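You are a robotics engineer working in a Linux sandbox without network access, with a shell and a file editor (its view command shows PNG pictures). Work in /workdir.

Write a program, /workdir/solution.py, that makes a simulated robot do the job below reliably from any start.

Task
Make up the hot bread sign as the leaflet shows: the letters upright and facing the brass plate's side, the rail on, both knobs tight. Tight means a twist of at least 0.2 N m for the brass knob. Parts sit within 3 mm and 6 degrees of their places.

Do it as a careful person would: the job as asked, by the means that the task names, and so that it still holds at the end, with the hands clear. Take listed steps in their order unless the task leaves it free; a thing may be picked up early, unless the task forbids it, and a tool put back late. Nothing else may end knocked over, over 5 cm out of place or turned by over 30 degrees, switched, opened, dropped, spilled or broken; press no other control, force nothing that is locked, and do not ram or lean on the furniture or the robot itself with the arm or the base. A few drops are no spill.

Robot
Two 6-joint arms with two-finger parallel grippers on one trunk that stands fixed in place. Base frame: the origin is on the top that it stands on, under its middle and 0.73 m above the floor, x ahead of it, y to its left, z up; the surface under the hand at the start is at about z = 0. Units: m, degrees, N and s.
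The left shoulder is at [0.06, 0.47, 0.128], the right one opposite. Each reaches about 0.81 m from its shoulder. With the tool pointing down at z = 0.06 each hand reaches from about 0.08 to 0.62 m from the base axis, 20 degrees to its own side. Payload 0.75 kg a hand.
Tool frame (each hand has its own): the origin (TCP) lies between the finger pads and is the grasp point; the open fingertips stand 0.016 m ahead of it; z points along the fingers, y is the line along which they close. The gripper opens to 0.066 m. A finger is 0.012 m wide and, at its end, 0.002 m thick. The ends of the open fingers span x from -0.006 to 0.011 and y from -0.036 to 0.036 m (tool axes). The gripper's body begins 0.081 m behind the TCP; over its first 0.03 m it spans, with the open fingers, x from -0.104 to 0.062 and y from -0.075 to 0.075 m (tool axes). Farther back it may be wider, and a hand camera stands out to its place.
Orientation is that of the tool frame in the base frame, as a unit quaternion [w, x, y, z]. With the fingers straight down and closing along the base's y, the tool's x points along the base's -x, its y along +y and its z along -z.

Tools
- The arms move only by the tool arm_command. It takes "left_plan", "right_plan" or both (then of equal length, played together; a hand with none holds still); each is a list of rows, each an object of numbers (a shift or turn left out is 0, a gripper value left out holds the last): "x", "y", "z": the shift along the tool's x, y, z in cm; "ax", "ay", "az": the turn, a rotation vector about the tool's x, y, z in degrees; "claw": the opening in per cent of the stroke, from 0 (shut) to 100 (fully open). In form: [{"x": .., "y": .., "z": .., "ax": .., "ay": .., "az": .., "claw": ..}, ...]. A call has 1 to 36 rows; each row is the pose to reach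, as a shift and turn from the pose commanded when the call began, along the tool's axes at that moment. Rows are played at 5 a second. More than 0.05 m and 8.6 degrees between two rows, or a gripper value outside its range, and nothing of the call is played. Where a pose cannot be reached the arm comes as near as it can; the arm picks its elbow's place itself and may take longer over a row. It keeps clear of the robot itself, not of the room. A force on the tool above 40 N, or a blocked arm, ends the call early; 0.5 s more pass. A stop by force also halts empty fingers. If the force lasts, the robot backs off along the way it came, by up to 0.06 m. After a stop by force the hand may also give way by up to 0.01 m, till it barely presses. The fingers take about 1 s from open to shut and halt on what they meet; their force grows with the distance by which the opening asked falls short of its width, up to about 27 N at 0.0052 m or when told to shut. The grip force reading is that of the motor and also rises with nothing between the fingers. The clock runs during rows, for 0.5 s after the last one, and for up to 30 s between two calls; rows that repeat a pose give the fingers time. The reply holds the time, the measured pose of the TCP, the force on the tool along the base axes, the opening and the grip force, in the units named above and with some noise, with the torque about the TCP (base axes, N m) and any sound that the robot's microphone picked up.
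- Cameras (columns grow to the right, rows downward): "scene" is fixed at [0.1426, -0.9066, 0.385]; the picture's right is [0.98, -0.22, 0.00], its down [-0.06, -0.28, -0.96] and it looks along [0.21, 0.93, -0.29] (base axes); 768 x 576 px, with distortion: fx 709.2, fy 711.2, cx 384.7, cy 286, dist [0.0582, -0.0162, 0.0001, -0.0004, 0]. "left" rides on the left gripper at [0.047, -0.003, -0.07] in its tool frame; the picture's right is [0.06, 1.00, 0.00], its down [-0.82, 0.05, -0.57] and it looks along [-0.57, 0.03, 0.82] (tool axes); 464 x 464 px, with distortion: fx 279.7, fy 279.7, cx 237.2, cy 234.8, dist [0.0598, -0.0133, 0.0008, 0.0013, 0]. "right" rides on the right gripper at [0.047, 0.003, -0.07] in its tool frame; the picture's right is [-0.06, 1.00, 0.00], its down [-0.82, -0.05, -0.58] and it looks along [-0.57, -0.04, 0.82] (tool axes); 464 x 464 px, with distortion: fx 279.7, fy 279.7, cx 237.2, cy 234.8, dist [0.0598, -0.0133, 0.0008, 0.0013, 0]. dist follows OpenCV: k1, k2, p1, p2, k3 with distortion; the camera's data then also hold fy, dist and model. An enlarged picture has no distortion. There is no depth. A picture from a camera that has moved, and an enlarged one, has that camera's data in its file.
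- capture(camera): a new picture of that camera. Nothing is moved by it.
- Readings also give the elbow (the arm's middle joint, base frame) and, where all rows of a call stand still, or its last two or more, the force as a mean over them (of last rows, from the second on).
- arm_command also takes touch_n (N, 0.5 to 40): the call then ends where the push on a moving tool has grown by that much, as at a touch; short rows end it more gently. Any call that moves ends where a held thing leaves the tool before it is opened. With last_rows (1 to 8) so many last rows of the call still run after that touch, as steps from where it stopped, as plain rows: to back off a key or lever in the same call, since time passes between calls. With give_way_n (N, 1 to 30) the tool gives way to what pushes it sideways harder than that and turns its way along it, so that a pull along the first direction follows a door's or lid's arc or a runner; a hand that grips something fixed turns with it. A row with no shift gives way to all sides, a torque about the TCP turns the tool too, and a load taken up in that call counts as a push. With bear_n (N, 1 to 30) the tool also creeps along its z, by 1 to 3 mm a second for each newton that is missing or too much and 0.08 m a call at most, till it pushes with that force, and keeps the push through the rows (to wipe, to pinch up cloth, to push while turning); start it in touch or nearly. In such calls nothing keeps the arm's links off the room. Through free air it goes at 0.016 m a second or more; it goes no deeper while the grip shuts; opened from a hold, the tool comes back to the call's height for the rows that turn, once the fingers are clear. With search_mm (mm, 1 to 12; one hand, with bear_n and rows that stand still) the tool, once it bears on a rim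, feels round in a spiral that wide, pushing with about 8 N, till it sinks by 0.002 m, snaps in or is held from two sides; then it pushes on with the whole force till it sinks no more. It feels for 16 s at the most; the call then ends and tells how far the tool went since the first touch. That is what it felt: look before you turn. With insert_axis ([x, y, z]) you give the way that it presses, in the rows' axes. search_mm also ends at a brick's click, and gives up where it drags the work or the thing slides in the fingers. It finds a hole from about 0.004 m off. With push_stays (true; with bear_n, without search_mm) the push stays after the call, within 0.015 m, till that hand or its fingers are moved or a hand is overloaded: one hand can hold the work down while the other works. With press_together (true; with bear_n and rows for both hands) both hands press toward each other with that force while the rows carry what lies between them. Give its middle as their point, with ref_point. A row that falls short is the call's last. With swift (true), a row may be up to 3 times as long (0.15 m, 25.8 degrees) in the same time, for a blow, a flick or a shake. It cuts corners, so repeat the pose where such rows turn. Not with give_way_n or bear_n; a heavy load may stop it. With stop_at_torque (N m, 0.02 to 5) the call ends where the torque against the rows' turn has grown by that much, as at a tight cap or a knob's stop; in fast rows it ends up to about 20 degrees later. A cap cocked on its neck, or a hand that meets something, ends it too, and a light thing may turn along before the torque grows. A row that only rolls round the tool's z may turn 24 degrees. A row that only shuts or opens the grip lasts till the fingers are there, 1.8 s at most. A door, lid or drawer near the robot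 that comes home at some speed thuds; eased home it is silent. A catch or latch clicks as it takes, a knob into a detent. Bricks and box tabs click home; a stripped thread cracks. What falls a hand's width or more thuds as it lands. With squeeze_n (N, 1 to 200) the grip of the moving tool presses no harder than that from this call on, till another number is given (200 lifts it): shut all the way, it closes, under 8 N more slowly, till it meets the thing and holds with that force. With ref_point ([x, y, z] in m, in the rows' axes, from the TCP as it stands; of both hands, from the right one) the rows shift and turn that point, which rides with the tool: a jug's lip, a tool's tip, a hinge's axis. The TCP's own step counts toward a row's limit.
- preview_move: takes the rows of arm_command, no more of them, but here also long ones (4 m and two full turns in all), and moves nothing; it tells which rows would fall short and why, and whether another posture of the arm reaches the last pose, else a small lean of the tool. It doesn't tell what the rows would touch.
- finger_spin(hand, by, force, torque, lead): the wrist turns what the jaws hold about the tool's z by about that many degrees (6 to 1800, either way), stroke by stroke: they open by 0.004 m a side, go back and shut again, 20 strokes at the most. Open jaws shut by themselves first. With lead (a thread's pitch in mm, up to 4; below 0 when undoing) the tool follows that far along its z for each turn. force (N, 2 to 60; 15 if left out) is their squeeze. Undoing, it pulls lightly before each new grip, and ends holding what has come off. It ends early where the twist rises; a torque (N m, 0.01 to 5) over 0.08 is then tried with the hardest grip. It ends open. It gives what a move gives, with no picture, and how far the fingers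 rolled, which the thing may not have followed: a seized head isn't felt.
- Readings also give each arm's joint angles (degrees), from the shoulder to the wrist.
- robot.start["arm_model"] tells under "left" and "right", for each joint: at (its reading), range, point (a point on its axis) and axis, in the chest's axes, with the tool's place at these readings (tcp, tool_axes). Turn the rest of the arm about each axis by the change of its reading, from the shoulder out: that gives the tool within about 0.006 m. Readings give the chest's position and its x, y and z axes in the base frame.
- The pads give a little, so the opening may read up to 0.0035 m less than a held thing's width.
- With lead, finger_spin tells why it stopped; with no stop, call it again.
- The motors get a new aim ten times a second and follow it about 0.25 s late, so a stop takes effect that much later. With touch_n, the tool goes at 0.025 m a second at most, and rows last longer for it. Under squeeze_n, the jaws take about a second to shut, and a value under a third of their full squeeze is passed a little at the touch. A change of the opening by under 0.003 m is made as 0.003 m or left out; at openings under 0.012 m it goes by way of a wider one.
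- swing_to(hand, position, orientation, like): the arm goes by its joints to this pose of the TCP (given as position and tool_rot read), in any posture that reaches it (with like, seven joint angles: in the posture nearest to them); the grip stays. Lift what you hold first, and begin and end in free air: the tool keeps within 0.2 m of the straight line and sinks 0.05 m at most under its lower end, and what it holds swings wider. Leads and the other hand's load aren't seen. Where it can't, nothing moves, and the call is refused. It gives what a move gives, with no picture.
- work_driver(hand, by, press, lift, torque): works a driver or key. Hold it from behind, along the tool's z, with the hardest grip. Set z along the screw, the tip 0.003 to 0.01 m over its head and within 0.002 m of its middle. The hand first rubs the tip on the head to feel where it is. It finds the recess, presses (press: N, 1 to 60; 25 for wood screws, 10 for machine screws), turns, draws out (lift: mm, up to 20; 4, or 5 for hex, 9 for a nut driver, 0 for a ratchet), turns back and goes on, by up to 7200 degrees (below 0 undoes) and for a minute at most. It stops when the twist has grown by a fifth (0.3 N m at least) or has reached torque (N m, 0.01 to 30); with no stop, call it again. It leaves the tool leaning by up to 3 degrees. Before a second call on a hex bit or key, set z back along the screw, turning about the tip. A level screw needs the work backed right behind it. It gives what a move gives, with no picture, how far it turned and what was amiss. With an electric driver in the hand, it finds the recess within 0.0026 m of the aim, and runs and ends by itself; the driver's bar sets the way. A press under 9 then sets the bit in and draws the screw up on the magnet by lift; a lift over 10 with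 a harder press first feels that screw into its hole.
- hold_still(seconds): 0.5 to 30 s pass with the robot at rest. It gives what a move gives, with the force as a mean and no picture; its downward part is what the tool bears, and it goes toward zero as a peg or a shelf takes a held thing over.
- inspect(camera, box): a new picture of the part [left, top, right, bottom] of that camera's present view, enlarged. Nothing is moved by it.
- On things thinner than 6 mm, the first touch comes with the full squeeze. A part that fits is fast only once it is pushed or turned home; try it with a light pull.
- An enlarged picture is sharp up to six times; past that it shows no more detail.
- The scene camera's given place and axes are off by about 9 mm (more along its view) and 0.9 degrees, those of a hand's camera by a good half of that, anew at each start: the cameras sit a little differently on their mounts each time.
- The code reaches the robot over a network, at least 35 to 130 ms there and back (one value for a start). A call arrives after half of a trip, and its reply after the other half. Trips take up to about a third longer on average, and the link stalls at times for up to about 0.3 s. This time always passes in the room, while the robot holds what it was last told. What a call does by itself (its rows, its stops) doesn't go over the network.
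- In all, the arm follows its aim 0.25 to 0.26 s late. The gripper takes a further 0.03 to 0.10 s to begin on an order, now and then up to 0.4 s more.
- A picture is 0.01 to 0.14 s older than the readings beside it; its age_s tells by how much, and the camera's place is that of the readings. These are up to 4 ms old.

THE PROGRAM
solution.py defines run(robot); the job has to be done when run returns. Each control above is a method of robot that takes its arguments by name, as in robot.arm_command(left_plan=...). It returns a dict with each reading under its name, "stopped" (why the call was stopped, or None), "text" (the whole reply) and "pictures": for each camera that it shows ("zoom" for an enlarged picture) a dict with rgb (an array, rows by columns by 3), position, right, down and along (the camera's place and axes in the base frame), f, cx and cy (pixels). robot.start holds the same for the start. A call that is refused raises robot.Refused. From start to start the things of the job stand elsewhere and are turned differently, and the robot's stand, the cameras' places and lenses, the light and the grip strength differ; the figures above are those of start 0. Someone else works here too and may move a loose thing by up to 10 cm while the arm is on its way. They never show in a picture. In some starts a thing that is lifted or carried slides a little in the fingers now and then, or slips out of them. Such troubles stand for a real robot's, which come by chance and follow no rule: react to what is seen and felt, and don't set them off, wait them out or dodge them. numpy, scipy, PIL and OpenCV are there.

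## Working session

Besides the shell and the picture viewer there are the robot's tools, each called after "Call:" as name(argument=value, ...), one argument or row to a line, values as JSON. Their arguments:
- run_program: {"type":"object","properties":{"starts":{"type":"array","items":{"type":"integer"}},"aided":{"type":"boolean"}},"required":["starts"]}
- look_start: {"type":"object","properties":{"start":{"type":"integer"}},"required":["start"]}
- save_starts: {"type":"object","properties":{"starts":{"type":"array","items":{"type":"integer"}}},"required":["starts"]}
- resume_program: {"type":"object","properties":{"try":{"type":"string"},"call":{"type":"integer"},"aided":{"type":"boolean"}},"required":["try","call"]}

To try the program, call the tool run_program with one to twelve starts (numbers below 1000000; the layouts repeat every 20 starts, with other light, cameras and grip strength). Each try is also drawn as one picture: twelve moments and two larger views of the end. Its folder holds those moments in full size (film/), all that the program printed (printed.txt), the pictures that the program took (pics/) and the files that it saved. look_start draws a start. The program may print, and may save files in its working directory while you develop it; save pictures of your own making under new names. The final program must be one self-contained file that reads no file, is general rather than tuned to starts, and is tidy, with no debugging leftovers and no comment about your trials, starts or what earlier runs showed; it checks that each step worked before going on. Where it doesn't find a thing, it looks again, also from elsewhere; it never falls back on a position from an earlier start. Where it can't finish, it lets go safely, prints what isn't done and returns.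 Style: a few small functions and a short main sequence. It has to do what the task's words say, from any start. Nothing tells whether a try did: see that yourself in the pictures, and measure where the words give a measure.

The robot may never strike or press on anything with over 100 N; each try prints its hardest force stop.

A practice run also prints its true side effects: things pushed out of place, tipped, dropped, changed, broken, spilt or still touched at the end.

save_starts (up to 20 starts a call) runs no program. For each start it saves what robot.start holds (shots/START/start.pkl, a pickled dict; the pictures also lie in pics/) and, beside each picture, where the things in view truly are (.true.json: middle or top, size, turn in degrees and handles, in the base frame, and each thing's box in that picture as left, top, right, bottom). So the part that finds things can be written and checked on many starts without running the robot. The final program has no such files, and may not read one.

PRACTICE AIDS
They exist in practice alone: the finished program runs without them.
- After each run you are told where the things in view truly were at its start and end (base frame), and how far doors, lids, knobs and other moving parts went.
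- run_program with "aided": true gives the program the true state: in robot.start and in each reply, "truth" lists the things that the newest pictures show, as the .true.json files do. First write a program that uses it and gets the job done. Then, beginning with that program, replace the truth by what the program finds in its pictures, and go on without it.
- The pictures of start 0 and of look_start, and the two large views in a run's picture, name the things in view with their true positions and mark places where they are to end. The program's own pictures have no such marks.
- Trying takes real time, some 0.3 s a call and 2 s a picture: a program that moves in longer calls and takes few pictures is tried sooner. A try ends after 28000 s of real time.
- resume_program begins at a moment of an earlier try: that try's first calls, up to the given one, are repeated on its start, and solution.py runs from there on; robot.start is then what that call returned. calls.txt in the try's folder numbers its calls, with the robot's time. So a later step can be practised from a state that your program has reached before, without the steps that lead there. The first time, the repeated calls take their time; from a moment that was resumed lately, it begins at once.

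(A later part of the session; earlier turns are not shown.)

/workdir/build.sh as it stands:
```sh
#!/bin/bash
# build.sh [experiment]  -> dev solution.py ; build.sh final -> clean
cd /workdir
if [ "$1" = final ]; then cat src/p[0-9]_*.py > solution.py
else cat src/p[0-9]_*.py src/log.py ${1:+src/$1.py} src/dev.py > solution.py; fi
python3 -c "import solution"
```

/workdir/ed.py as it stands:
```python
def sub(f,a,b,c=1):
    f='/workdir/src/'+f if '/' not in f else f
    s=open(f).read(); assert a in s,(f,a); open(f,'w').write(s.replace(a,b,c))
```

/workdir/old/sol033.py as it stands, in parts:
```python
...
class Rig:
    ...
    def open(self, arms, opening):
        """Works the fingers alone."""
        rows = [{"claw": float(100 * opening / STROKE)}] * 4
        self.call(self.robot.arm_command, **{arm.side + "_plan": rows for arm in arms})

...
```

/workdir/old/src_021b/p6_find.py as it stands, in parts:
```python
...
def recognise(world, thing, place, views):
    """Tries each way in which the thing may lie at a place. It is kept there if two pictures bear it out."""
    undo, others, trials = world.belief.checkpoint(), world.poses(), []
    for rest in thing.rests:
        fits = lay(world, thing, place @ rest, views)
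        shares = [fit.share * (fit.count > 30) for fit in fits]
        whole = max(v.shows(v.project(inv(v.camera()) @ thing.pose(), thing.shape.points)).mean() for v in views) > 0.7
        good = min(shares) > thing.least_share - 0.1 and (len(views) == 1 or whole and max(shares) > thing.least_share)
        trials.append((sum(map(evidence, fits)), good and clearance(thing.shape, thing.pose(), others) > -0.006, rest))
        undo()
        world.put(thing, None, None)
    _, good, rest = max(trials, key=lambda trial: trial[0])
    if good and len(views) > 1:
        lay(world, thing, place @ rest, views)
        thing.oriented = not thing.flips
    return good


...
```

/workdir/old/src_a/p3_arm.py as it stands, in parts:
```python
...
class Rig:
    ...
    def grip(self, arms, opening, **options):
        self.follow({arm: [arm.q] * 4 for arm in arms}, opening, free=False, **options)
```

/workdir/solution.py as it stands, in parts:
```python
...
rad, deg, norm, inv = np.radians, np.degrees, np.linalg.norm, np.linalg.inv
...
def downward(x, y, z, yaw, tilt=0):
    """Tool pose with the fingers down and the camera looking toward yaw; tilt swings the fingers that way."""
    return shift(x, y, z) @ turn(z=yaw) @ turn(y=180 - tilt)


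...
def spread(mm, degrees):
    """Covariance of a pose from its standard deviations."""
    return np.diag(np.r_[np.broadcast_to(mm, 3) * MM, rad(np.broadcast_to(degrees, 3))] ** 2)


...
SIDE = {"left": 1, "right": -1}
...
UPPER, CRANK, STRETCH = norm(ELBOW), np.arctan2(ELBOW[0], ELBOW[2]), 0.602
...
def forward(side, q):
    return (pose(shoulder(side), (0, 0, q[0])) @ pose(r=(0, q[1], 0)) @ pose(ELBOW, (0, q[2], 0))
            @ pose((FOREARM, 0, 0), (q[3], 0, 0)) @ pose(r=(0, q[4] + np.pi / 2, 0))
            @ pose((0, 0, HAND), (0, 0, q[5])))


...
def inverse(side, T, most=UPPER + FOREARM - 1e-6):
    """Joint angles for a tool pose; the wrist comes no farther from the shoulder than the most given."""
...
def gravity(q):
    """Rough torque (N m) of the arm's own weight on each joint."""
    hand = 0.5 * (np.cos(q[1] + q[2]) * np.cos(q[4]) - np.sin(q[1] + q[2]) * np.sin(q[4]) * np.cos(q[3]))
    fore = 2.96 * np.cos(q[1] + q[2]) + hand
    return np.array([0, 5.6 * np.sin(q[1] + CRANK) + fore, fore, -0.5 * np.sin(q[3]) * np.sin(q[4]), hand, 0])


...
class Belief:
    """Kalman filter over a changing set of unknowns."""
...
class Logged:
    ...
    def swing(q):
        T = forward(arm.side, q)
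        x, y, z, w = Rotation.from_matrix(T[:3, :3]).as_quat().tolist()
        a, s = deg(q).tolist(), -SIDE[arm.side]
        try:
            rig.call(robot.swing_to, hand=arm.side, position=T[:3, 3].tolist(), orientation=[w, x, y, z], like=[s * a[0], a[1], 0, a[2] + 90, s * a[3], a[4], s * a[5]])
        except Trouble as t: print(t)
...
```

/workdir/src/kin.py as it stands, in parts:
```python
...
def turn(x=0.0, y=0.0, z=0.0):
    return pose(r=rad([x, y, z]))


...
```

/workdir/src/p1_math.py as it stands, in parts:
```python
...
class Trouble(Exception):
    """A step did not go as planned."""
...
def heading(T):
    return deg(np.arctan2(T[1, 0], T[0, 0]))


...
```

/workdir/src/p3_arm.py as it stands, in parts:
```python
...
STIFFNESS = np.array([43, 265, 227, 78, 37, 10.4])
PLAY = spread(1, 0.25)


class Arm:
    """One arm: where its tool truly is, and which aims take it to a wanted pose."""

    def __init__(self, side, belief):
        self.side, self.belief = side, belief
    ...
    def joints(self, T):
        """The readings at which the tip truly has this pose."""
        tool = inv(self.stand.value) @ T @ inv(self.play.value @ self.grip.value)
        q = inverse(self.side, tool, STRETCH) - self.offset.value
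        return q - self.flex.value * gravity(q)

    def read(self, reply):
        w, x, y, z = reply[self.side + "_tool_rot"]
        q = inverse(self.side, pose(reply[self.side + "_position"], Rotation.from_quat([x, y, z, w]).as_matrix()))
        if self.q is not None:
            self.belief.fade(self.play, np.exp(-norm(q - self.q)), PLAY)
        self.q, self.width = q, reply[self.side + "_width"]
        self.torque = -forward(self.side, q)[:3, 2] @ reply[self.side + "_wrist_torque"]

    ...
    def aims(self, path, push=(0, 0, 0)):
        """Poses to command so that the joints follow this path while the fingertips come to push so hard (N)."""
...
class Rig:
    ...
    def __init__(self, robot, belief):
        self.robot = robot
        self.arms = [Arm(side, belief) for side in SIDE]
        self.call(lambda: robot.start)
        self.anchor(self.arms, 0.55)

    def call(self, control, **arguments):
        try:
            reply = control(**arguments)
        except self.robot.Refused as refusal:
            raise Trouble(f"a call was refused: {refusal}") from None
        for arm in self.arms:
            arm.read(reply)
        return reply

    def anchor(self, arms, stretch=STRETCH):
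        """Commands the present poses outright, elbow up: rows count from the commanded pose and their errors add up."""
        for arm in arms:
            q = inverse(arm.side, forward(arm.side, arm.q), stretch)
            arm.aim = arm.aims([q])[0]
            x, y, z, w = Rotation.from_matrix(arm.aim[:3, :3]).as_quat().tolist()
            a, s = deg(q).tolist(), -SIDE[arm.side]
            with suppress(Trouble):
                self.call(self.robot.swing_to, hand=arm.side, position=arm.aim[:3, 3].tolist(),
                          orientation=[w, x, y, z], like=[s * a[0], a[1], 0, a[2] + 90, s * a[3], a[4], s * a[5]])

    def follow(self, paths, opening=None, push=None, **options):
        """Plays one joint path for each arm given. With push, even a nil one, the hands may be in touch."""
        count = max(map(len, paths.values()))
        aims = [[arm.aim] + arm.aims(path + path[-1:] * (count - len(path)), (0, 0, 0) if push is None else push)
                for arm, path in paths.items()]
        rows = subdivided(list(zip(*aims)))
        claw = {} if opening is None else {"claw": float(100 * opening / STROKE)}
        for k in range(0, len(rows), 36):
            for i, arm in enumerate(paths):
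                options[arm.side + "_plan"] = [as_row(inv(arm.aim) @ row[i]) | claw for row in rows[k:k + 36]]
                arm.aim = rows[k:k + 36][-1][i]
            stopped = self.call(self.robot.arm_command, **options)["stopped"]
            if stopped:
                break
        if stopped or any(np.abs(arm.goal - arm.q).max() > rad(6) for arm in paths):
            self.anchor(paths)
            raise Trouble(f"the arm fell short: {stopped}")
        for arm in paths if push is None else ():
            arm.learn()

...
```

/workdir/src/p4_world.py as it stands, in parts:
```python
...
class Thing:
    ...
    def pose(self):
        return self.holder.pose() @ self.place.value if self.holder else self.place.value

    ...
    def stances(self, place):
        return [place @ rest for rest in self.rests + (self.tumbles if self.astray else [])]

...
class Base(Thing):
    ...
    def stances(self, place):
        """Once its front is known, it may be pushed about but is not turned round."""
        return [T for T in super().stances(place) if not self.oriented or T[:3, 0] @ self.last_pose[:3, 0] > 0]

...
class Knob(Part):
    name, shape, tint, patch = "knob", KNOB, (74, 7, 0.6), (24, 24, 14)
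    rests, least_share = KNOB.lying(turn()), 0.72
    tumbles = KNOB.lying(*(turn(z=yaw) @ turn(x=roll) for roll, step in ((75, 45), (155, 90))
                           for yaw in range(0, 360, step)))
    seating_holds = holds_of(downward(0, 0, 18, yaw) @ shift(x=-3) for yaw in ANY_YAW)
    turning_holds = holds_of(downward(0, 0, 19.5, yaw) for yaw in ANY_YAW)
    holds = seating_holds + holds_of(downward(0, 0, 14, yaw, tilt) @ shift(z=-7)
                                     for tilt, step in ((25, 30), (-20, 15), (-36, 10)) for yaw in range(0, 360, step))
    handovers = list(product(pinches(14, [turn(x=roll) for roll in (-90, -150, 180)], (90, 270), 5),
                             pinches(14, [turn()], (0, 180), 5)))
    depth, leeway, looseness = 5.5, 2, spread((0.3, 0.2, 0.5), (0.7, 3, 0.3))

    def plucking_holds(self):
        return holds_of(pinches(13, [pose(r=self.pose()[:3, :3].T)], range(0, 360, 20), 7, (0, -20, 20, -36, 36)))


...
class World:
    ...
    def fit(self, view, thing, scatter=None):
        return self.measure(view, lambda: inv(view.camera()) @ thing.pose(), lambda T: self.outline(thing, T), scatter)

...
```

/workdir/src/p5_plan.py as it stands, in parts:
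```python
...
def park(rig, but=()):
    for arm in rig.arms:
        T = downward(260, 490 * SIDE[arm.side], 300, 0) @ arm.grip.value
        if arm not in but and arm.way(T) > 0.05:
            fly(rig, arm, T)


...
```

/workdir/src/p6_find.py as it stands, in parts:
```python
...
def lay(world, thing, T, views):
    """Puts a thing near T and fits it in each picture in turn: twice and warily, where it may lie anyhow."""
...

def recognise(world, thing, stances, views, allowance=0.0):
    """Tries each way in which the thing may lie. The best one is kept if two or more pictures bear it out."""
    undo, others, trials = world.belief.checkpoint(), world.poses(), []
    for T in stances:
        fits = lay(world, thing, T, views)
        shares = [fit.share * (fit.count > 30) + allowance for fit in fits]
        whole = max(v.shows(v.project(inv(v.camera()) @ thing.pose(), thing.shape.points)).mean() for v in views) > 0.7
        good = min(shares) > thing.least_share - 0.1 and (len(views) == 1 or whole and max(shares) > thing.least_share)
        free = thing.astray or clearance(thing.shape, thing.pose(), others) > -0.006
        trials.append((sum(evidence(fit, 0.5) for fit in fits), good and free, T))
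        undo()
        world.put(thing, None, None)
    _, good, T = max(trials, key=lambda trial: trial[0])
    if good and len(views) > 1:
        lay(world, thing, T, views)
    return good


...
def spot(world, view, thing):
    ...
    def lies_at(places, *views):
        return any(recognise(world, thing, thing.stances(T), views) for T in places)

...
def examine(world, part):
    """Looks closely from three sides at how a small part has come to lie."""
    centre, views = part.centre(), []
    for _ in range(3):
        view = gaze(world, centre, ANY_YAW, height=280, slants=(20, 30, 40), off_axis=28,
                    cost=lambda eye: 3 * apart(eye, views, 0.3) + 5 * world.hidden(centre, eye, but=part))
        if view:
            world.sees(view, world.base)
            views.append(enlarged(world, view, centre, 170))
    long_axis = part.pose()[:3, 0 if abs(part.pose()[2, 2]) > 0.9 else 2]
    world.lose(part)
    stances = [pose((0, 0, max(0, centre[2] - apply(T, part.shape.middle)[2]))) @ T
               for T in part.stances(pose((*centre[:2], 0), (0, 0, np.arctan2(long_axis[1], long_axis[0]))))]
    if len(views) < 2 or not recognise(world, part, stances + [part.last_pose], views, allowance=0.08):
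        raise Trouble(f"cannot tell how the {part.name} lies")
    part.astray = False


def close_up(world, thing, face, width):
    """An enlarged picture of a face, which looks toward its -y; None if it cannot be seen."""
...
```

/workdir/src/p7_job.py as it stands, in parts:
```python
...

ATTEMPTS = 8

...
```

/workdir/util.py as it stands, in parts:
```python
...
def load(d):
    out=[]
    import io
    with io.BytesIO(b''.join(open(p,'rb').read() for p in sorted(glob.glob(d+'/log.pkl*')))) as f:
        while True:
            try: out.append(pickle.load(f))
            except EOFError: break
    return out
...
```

```bash
cd /workdir && export OMP_NUM_THREADS=1 OPENBLAS_NUM_THREADS=1 && cat ed.py && python3 - <<'E'
from ed import sub
sub('p3_arm.py','''PLAY = spread(1, 0.25)
''','''PLAY = spread(1, 0.25)
RANGE = rad([(-173, -102, -86, -173, -103, -173), (173, 69, 87, 173, 125, 173)])


def home(side):
    return downward(260, 490 * SIDE[side], 300, 0)
''')
sub('p3_arm.py','''        """The readings at which the tip truly has this pose."""''','''        """The readings at which the tip truly has this pose, as far as the joints go."""''')
sub('p3_arm.py','''        return q - self.flex.value * gravity(q)
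''','''        return (q - self.flex.value * gravity(q)).clip(*RANGE)
''')
sub('p3_arm.py','''        self.anchor(self.arms, 0.55)
''','''        for arm in self.arms:
            self.swing(arm, home(arm.side))
''')
s=open('src/p3_arm.py').read()
a=s.index('    def anchor(self'); b=s.index('    def follow(self')
s=s[:a]+'''    def swing(self, arm, T):
        """Commands a pose of the tool outright, with the elbow up."""
        q = inverse(arm.side, T, STRETCH)
        [arm.aim] = arm.aims([q])
        x, y, z, w = Rotation.from_matrix(arm.aim[:3, :3]).as_quat().tolist()
        a, s = deg(q).tolist(), -SIDE[arm.side]
        try:
            self.call(self.robot.swing_to, hand=arm.side, position=arm.aim[:3, 3].tolist(),
                      orientation=[w, x, y, z], like=[s * a[0], a[1], 0, a[2] + 90, s * a[3], a[4], s * a[5]])
        except Trouble:
            [arm.aim] = arm.aims([arm.q])

    def anchor(self, arms):
        """Commands the present poses anew: rows count from the commanded pose and their errors add up."""
        for arm in arms:
            self.swing(arm, forward(arm.side, arm.q))

'''+s[b:]
open('src/p3_arm.py','w').write(s)
sub('p5_plan.py','''        T = downward(260, 490 * SIDE[arm.side], 300, 0) @ arm.grip.value''','''        T = home(arm.side) @ arm.grip.value''')
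sub('p4_world.py','''for roll, step in ((75, 45), (155, 90))''','''for roll, step in ((55, 45), (90, 45), (160, 90))''')
sub('p6_find.py','''def recognise(world, thing, stances, views, allowance=0.0):''','''def recognise(world, thing, stances, views, least):''')
sub('p6_find.py','''(fit.count > 30) + allowance for''','''(fit.count > 30) for''')
sub('p6_find.py','''min(shares) > thing.least_share - 0.1 and (len(views) == 1 or whole and max(shares) > thing.least_share)''','''min(shares) > least - 0.1 and (len(views) == 1 or whole and max(shares) > least)''')
sub('p6_find.py','''thing.stances(T), views) for T in places)''','''thing.stances(T), views, least=thing.least_share) for T in places)''')
sub('p6_find.py','''views, allowance=0.08):''','''views, least=0.76):''')
sub('p7_job.py','ATTEMPTS = 8','ATTEMPTS = 12')
E
./build.sh && grep -h 'recognise tile [3]' runs/0[2-4]*_start*/dev.txt | cut -c1-140 | head -60; python3 - <<'E'
import solution as s, numpy as np, glob, pickle
R=[pickle.load(open(d,'rb')) for d in glob.glob('shots/*/start.pkl')]
for d in sorted(glob.glob('runs/*_start*')):
    try: e=pickle.load(open(d+'/log.pkl','rb'))
    except Exception: 
        try: e=pickle.load(open(sorted(glob.glob(d+'/log.pkl*'))[0],'rb'))
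        except Exception: continue
    if e[3].get('t',1)==0: R.append(e[3])
out=[]
for r in R:
    for side in s.SIDE:
        a=s.Arm(side,s.Belief()); a.read(r)
        P=np.array([s.forward(side,q) for q in np.linspace(a.q,s.inverse(side,s.home(side)),30)])
        out.append((P[:,2,3].min(),P[0,2,3],P[:,0,3].max()))
out=np.array(out); print(len(R),out.min(0),out.max(0),(out[:,1]-out[:,0]).max())
E
```

```text
def sub(f,a,b,c=1):
    f='/workdir/src/'+f if '/' not in f else f
    s=open(f).read(); assert a in s,(f,a); open(f,'w').write(s.replace(a,b,c))
130 recognise tile 3 False 0.55/48 0.17/55 0.52/35 [308.4 365.5 0. ] [0. 0. 3.]
159 recognise tile 3 True 0.71/98 0.46/97 0.16/98 [277.8 364.8 3.3] [89.9 -0.4 93. ]
352 recognise tile 3 False 0.64/99 0.44/99 0.11/99 [250.4 172.6 142.2] [0. 0. -105.3]
381 recognise tile 3 False 0.56/98 0.38/70 0.14/96 [250.3 166.9 127.3] [0. 0. -91.4]
168 recognise tile 3 False 0.47/98 0.52/98 0.10/99 [213. 9.3 76.6] [0. 0. -87.]
203 recognise tile 3 False 0.43/99 0.46/99 0.17/100 [221.8 -7.4 98.8] [0. 0. -90.5]
474 recognise tile 3 False 0.35/98 0.35/99 0.24/79 [146.8 -26.2 5.1] [0. 0. 7.7]
511 recognise tile 3 True 0.65/98 0.03/100 0.11/99 [116.9 -21.1 2.2] [58. 0.1 78.5]
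349 recognise tile 3 True 0.80/69 0.30/91 0.18/81 [178.7 -229. 32. ] [-136.7 89.6 -31.6]
388 recognise tile 3 True 0.74/64 0.45/52 0.29/49 [178.5 -229.1 32.1] [-116.6 89.8 -11.6]
139 recognise tile 3 False 0.35/71 0.31/98 0.05/98 [292.8 -150.5 20.7] [0. 0. 103.2]
170 recognise tile 3 False 0.47/98 0.28/71 0.17/70 [286. -153.4 30.2] [0. 0. -154.3]
258 recognise tile 3 True 1.00/77 0.99/76 0.99/98 [274. 133.4 28.2] [-0.1 -0. 107.9]
145 recognise tile 3 True 0.47/98 0.21/98 0.02/100 [282.1 188.6 5.2] [90.6 -0.9 146.9]
184 recognise tile 3 True 0.42/99 0.37/98 0.18/98 [282.2 188.8 3.6] [90.6 -1.3 146.7]
298 recognise tile 3 True 0.61/98 0.40/86 0.33/66 [199.5 -106.8 -0.6] [0.8 0.1 -86.8]
135 recognise tile 3 False 0.46/99 0.18/99 0.07/98 [253.7 -118.5 111. ] [0. 0. -93.7]
170 recognise tile 3 False 0.43/99 0.25/99 0.11/98 [247.9 -103.1 78.7] [0. 0. -96.4]
275 recognise tile 3 False 0.65/90 0.47/98 0.08/79 [244.1 -206.7 76.4] [0. 0. 47.5]
306 recognise tile 3 False 0.74/99 0.39/65 0.54/40 [245.4 -204.9 59. ] [0. 0. 111.7]
141 recognise tile 3 False 0.75/99 0.47/98 0.04/99 [165.4 208. 122.6] [0. 0. -113.7]
178 recognise tile 3 True 1.00/77 0.98/98 0.99/88 [159.2 201.6 27.8] [-0.2 0.1 -106.2]
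323 recognise tile 3 False 0.51/70 0.48/90 0.38/99 [228.8 97.7 0. ] [0. 0. 40.6]
358 recognise tile 3 True 0.69/76 0.10/83 0.23/89 [199.1 87.4 32.2] [90.2 -0. 120.7]
135 recognise tile 3 False 0.58/98 0.48/98 0.28/98 [379.3 -136.4 0. ] [0. 0. 159.]
166 recognise tile 3 False 0.60/98 0.50/98 0.30/99 [379.9 -135.5 0. ] [0. 0. 159.7]
318 recognise tile 3 False 0.64/98 0.37/98 0.35/100 [373.8 -158.9 0. ] [0. 0. -145.6]
349 recognise tile 3 False 0.74/98 0.09/98 0.06/98 [380.8 -166.7 0. ] [0. 0. -152.4]
397 recognise tile 3 True 0.99/94 0.97/97 0.99/94 [118.4 -7. 3.5] [90.1 -0.3 100.5]
330 recognise tile 3 True 0.94/94 0.94/94 0.99/94 [181.1 -50.4 1.8] [89.8 -0.3 -149.7]
423 recognise tile 3 True 0.99/97 1.00/94 0.99/97 [131.8 -0.2 3.5] [90.1 0.5 -88.6]
357 recognise tile 3 True 0.97/94 0.93/94 0.97/100 [69.2 -42.7 2.3] [90.1 -0.6 105.9]
391 recognise tile 3 True 0.86/94 0.83/97 0.71/97 [75.8 5.9 5.5] [89.6 1.1 -147.4]
430 recognise tile 3 True 0.76/97 0.92/97 0.84/97 [75. 5.6 1.5] [88.7 -0.6 -147.8]
477 recognise tile 3 True 0.86/97 0.87/97 0.94/97 [76.7 7.8 4.4] [88.8 0.8 -147.9]
418 recognise tile 3 True 1.00/94 0.93/97 1.00/94 [106.9 8.9 2.3] [90. 0.1 -137.8]
463 recognise tile 3 True 1.00/94 0.94/97 1.00/94 [106.6 9. 1.6] [89.9 -0.2 -137.8]
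516 recognise tile 3 True 1.00/94 0.97/97 0.98/94 [106.6 8. 0.5] [90.4 -1.2 -137.5]
434 recognise tile 3 True 0.91/94 0.98/97 0.94/94 [71. -49.2 5.3] [90.5 0.6 147.4]
477 recognise tile 3 True 0.83/69 0.97/94 0.80/94 [69.8 -49.5 4.2] [91.8 10.5 148.1]
528 recognise tile 3 True 0.92/59 0.96/94 0.99/94 [70.8 -49.3 5.1] [90.2 -0.4 147.4]
461 recognise tile 3 True 0.95/97 0.98/89 0.85/97 [118.4 -56.9 -0.7] [87.5 -1.3 -166.4]
502 recognise tile 3 True 0.95/94 0.77/97 0.87/94 [118.6 -55.8 1.1] [90.3 -15.5 -165.4]
541 recognise tile 3 True 0.95/94 0.78/100 0.79/94 [118.7 -55.9 3.1] [90.7 -16.1 -165.7]
370 recognise tile 3 True 0.98/98 1.00/99 0.99/98 [181. 0.8 0.3] [0.1 -0.3 -120.2]
267 recognise tile 3 True 0.97/94 1.00/94 0.99/94 [77.1 -0.1 3.3] [89.8 1.8 90.2]
320 recognise tile 3 True 0.96/94 0.99/97 0.99/94 [77.6 -0.2 3.4] [89.8 1.8 90.1]
374 recognise tile 3 True 0.97/94 0.99/97 0.98/94 [77.3 -0.4 3.7] [89.7 2. 90.3]
425 recognise tile 3 True 0.95/94 0.99/94 0.98/94 [77.9 -0. 3.2] [89.8 2.6 90.1]
478 recognise tile 3 True 0.96/94 1.00/97 0.98/94 [78.2 -0.1 3.6] [89.6 2.4 90.2]
531 recognise tile 3 True 0.96/94 0.99/97 0.98/94 [78.2 -0.4 3.3] [90.2 -0.1 89.8]
585 recognise tile 3 True 0.96/94 1.00/97 1.00/94 [78.3 0.1 3.8] [89.5 2.3 90. ]
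352 recognise tile 3 True 0.96/98 0.84/99 0.98/98 [180.9 -0.6 -0.1] [1.4 -0. -120.1]
265 recognise tile 3 True 0.99/100 0.99/97 0.99/97 [131.2 -49.1 2.8] [90.3 0.2 -149.6]
309 recognise tile 3 True 1.00/96 0.99/94 0.96/94 [113.3 37.4 1.6] [89.9 1. -150.8]
363 recognise tile 3 True 0.86/96 0.91/97 0.69/100 [119.1 75.1 4.4] [91.8 13. -89.5]
418 recognise tile 3 True 0.98/100 0.99/94 0.99/94 [62.4 80.5 2.3] [88.8 2.7 88.8]
804 recognise tile 3 True 0.91/98 0.99/98 0.94/100 [119.8 -30.6 -0.5] [-0.3 -0. 91. ]
559 recognise tile 3 True 0.95/98 1.00/100 0.97/99 [151.2 -1. -0.7] [0.2 0.2 27.4]
220 recognise tile 3 True 0.88/97 0.74/97 0.93/69 [75.9 -45.5 1.4] [89.5 7.2 150. ]
165 [0.2  0.2  0.29] [0.3  0.35 0.43] 0.046899999999999886
```

```bash
cd /workdir && for x in "286 812" "187 646" "304 808" "316 555"; do set -- $x; for s in 286 187 304 316; do f=runs/046_start$s/dev.txt; if grep -q "^$2 recognise knob 3" $f; then echo == $s; grep -A32 "^$2 recognise knob 3" $f | grep -e knob -e PUSH -e 'let go' | cut -c1-170 | head -16; fi; done; done
```

```text
== 187
812 recognise knob 3 True 0.89/86 0.91/91 0.88/93 [477.9 359.2 -0.3] [0.4 0.8 36.3]
812 ROUTE knob from [477.9 359.2 -0.3] [0.4 0.8 36.3] stops 1 to [90. 90. 0.] [0. 0. 60.] {'left': '[0.6 2.3 20.6] [-180. -20. -105.]'} 13.0
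815 l sees knob 1.00/62 d[-0.2 0. 0.3] [0.1 0.2 1.9] -> [477.8 359.2 -0. ] [0.5 0.9 38.2]
817 l sees knob 0.85/48 0.81/48 d[0.1 -0.3 -2.9] [0.2 -0.5 0.1] -> [478.1 359. -2.3] [0.6 0.4 38.3]
821 l sees knob 0.89/42 d[0.2 2. -0.8] [1.2 -0.1 -0.1] -> [-6.1 0.3 20.3] [-159.5 5.2 -104. ]
828 l sees knob 0.87/42 d[0. 0.1 -0.2] [0.1 -0. -0. ] -> [-6.2 0.3 20.5] [-159.4 5.2 -104. ]
830 l sees knob 0.90/42 d[0.1 0. -0.1] [0.1 -0.1 0. ] -> [-6.3 0.3 20.6] [-159.3 5.2 -104. ]
832 PUSH [(array([-0.93, 0.05, -0.18]), [-0.7, -2.9, 6.5])]
832 let go at [-4.3 -102.5 -2.3] [-0. 0. 145.6] [(0.0243, [-0.7, -2.9, 6.5])]
835 l sees knob 1.00/48 d[0.7 1.6 -0.4] [0. -0. 0.1] -> [89.1 91. -0. ] [-0. 0. 60.1]
835 ROUTE knob from [89.1 91. -0. ] [-0. 0. 60.1] stops 0 to [177.6 284. 91.1] [0. -0. -85.6] {'left': '[1.5 -2.6 18. ] [180. 0. 120.]'} 0.2
839 l sees knob 1.00/62 d[0.1 -0.4 -0.1] [-0.1 -0. -0. ] -> [89.2 91. -0. ] [-0. -0. 60.]
841 l sees knob 0.72/76 0.77/76 d[0.4 -0.4 -0.5] [-0. 0. -0.1] -> [89.3 91. -0. ] [-0. -0. 60.]
845 l sees knob 0.81/46 0.81/45 d[0.1 -0.2 0.4] [-0.4 -0.2 -0. ] -> [2.9 0. 16.9] [179.6 0.2 120. ]
851 l sees knob 0.91/46 d[0. 0.1 -0.2] [0.3 0.1 -0. ] -> [2.9 0.1 17.1] [179.8 0.1 120. ]
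853 l sees knob 0.98/46 d[-0.2 0.2 0.1] [0.5 0.3 0. ] -> [3.2 0.1 16.9] [-179.7 -0.2 120. ]
== 286
646 recognise knob 3 True 0.85/85 0.87/93 0.88/80 [436.1 -452. -2.7] [-5.4 1.3 165.7]
646 ROUTE knob from [436.1 -452. -2.7] [-5.4 1.3 165.7] stops 0 to [333.6 -197.3 91.1] [0. -0. -91.2] {'right': '[-1.5 2.6 18. ] [180. 0. -60.]'} 0.2
649 r sees knob 1.00/62 d[0.6 0.8 -0.5] [2.6 -0.1 -3.3] -> [435.8 -452.7 -3.1] [-2.9 0.9 162.4]
651 r sees knob 0.80/74 0.83/74 d[-0. 0.9 1.9] [2.3 0.3 -2.3] -> [435.6 -453.3 -1.7] [-0.6 1.1 160.1]
655 r sees knob 1.00/46 d[-0.3 0.4 0.1] [0.3 -0.4 -0. ] -> [3. 0.1 18.1] [-179.7 0.4 -60. ]
661 r sees knob 0.89/46 d[0.4 -0.6 -0.1] [-1.5 -1.2 0. ] -> [3.8 -0. 18.2] [178.8 1.6 -60. ]
663 r sees knob 0.90/46 d[0.1 -0.1 0.1] [-0. -0.3 -0. ] -> [3.9 -0.1 18.1] [178.8 1.9 -60. ]
665 PUSH [(array([-0.18, -0.28, -1.14]), [3.1, 2.1, 6.9])]
666 PUSH [(array([-0.19, -0.25, 1.03]), [9.6, 10.4, 2.3])]
667 r sees knob 0.97/46 d[0.3 -0.2 0.3] [-1.1 -0.9 -0. ] -> [4.2 -0.2 17.8] [177.7 2.8 -60. ]
667 let go at [192.2 -0.4 91. ] [-1.2 -1. 0.1] [(0.0248, [9.6, 10.4, 2.3])]
670 r sees knob 0.79/76 0.80/76 d[0.1 -0.5 0.1] [0. -0. -0.1] -> [192. -0. 91.] [0. -0. -0.]
674 r sees knob 0.83/72 0.83/72 d[0.6 0. 0.1] [-0. -0.1 -0. ] -> [192. 0. 91.] [-0. -0. -0.]
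676 r sees knob 0.93/76 d[-0.3 0. -0.2] [-0.1 -0.1 0. ] -> [192. -0. 91.] [-0.1 -0. -0. ]
680 r sees knob 0.92/80 d[-0.1 0.2 0.3] [-0.1 0. -0. ] -> [192. 0. 91.1] [-0.1 0. -155.9]
702 r sees knob 0.97/78 d[0.2 0.4 0.2] [-0.1 0. -0.1] -> [192. -0. 90.3] [-0.1 0. -156.2]
== 304
808 recognise knob 3 True 0.89/86 0.90/92 0.93/88 [139.9 66. 0.7] [-1.3 -5.2 0.7]
808 ROUTE knob from [139.9 66. 0.7] [-1.3 -5.2 0.7] stops 0 to [176.1 -212.9 91. ] [-0. 0. 103.] {'right': '[3. 0. 18.] [180. 0. 180.]'} 0.2
813 r sees knob 1.00/62 d[0.4 0.9 -0.3] [1.9 -1.5 7.3] -> [140.3 66.6 0.5] [-0.1 -6.5 8. ]
815 r sees knob 0.95/76 d[-0.3 -0.4 -0.8] [-0.9 3.9 -1. ] -> [139.4 66.2 -0.1] [-0.9 -2.6 7. ]
821 r sees knob 0.98/46 d[-1. -0.3 0.7] [0.2 1.7 0. ] -> [3.8 -0.3 17.6] [-179.8 -1.7 180. ]
827 r sees knob 1.00/45 d[-0.5 -0.1 -0.2] [-0.3 1.6 -0. ] -> [4.3 -0.4 17.8] [179.9 -3.3 180. ]
829 r sees knob 0.94/45 d[-0. -0.1 0. ] [-0.2 0.1 -0. ] -> [4.3 -0.4 17.7] [179.7 -3.4 180. ]
831 PUSH [(array([-0.34, -0.26, 0.39]), [1.6, -0.1, 13.0])]
832 PUSH [(array([0.16, -0.52, 1.5 ]), [1.8, 4.3, 16.6])]
833 r sees knob 0.99/45 d[-0.1 0.2 0.6] [-0.2 0.9 -0.3] -> [4.4 -0.2 17.1] [179.5 -4.2 -179.7]
833 let go at [-191.9 0.1 91.2] [-0. 0.8 29.8] [(0.0248, [1.8, 4.3, 16.6])]
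836 r sees knob 1.00/76 d[0. 0.5 0.5] [-0. 0.1 -0.1] -> [-192. 0. 91.2] [-0. 0.1 30. ]
840 r sees knob 0.86/70 d[0.2 -0.2 -0.4] [-0. -0. 0.] -> [-192. -0. 90.8] [0. 0. 30.]
842 r sees knob 1.00/76 d[-0.1 -0.1 0.3] [0. 0.1 -0. ] -> [-192. -0. 90.9] [0. 0.1 30. ]
846 r sees knob 0.97/78 d[1.6 0.1 -1.6] [0. 0.3 -0.1] -> [-192. 0. 90.4] [0. 0.1 152.6]
867 r sees knob 0.84/76 0.84/76 d[0.6 0.9 1.2] [0. -0. 0.1] -> [-192. -0. 89.9] [-0. -0. 152.9]
== 316
555 recognise knob 3 True 0.96/87 0.88/92 0.89/92 [336.9 134.4 0.3] [4.5 1.5 23.6]
555 ROUTE knob from [336.9 134.4 0.3] [4.5 1.5 23.6] stops 1 to [105. 0. 0.] [0. 0. 0.] {'left': '[2.6 -1.5 18. ] [180. 0. 150.]'} 13.4
558 l sees knob 1.00/64 d[0.5 0.2 -0.4] [-1. -2. -0.] -> [337.4 134.4 0.2] [3.4 -0.6 23.5]
560 l sees knob 0.90/76 d[0.2 0.2 -1.3] [1.1 1. -2.6] -> [337. 134.3 -0.4] [4.6 0.6 21. ]
568 l sees knob 0.89/48 d[0.2 0.4 0.7] [-0.4 -1.1 -0.1] -> [2.5 0.5 19.2] [179.6 1.1 150. ]
573 l sees knob 0.87/48 d[-0.1 -0. 0.3] [-0.5 -0.3 -0. ] -> [2.6 0.4 19. ] [179.1 1.3 150.1]
575 l sees knob 0.86/47 d[0. -0.1 0. ] [-0.4 -0.2 -0. ] -> [2.5 0.4 18.9] [178.7 1.5 150.1]
579 PUSH [(array([0.15, 1.14, 2.13]), [-0.4, -0.7, 9.7])]
579 let go at [-82.1 88.7 0. ] [-0.1 0. -71.7] [(0.025, [-0.4, -0.7, 9.7])]
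582 l sees knob 0.85/74 0.85/74 d[0.2 0.4 -0.1] [-0. -0. 0.3] -> [105.1 0.4 -0. ] [-0. -0. 0.3]
582 ROUTE knob from [105.1 0.4 -0. ] [-0. -0. 0.3] stops 0 to [155.2 -130.9 91.1] [0. -0. 11.9] {'right': '[2.6 -1.5 18. ] [180. 0. 150.]'} 0.2
588 r sees knob 1.00/62 d[0.7 -0.5 -0.1] [-0.1 -0.1 0. ] -> [105.3 0.3 -0. ] [-0. -0. 0.3]
590 r sees knob 0.76/76 0.76/76 d[-0.1 0.3 -0.6] [0. -0. 0.3] -> [105.3 0.3 -0. ] [-0. -0. 0.7]
594 r sees knob 0.84/47 0.94/47 d[0.3 -0.1 0.7] [-0.1 -0.1 -0. ] -> [2. 0. 17.3] [179.9 0.1 150. ]
600 r sees knob 0.95/47 d[-0.4 0.1 0. ] [0.4 0.8 0. ] -> [2.4 -0. 17.3] [-179.6 -0.7 150. ]
603 r sees knob 0.92/47 d[-0.2 0.1 0.1] [0.1 0.3 -0. ] -> [2.5 -0.1 17.2] [-179.5 -0.9 150. ]
```

```bash
cd /workdir && python3 - <<'E'
from ed import sub
sub('p6_find.py','''        raise Trouble(f"cannot tell how the {part.name} lies")
    part.astray = False
''','''        raise Trouble(f"cannot tell how the {part.name} lies")
    part.astray, T = False, part.pose()
    if T[2, 2] > np.cos(rad(10)) and T[2, 3] < 0.004:  # It stands on the table, so it stands straight.
        lay(world, part, pose((*T[:2, 3], 0)) @ turn(z=heading(T)), views)
''')
E
./build.sh; cat splitlogs.sh
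```

```text
for f in runs/$1_*/log.pkl; do [ $(stat -c %s $f) -gt 35000000 ] && split -b 30000000 -d $f $f.part && rm $f; done; true
```

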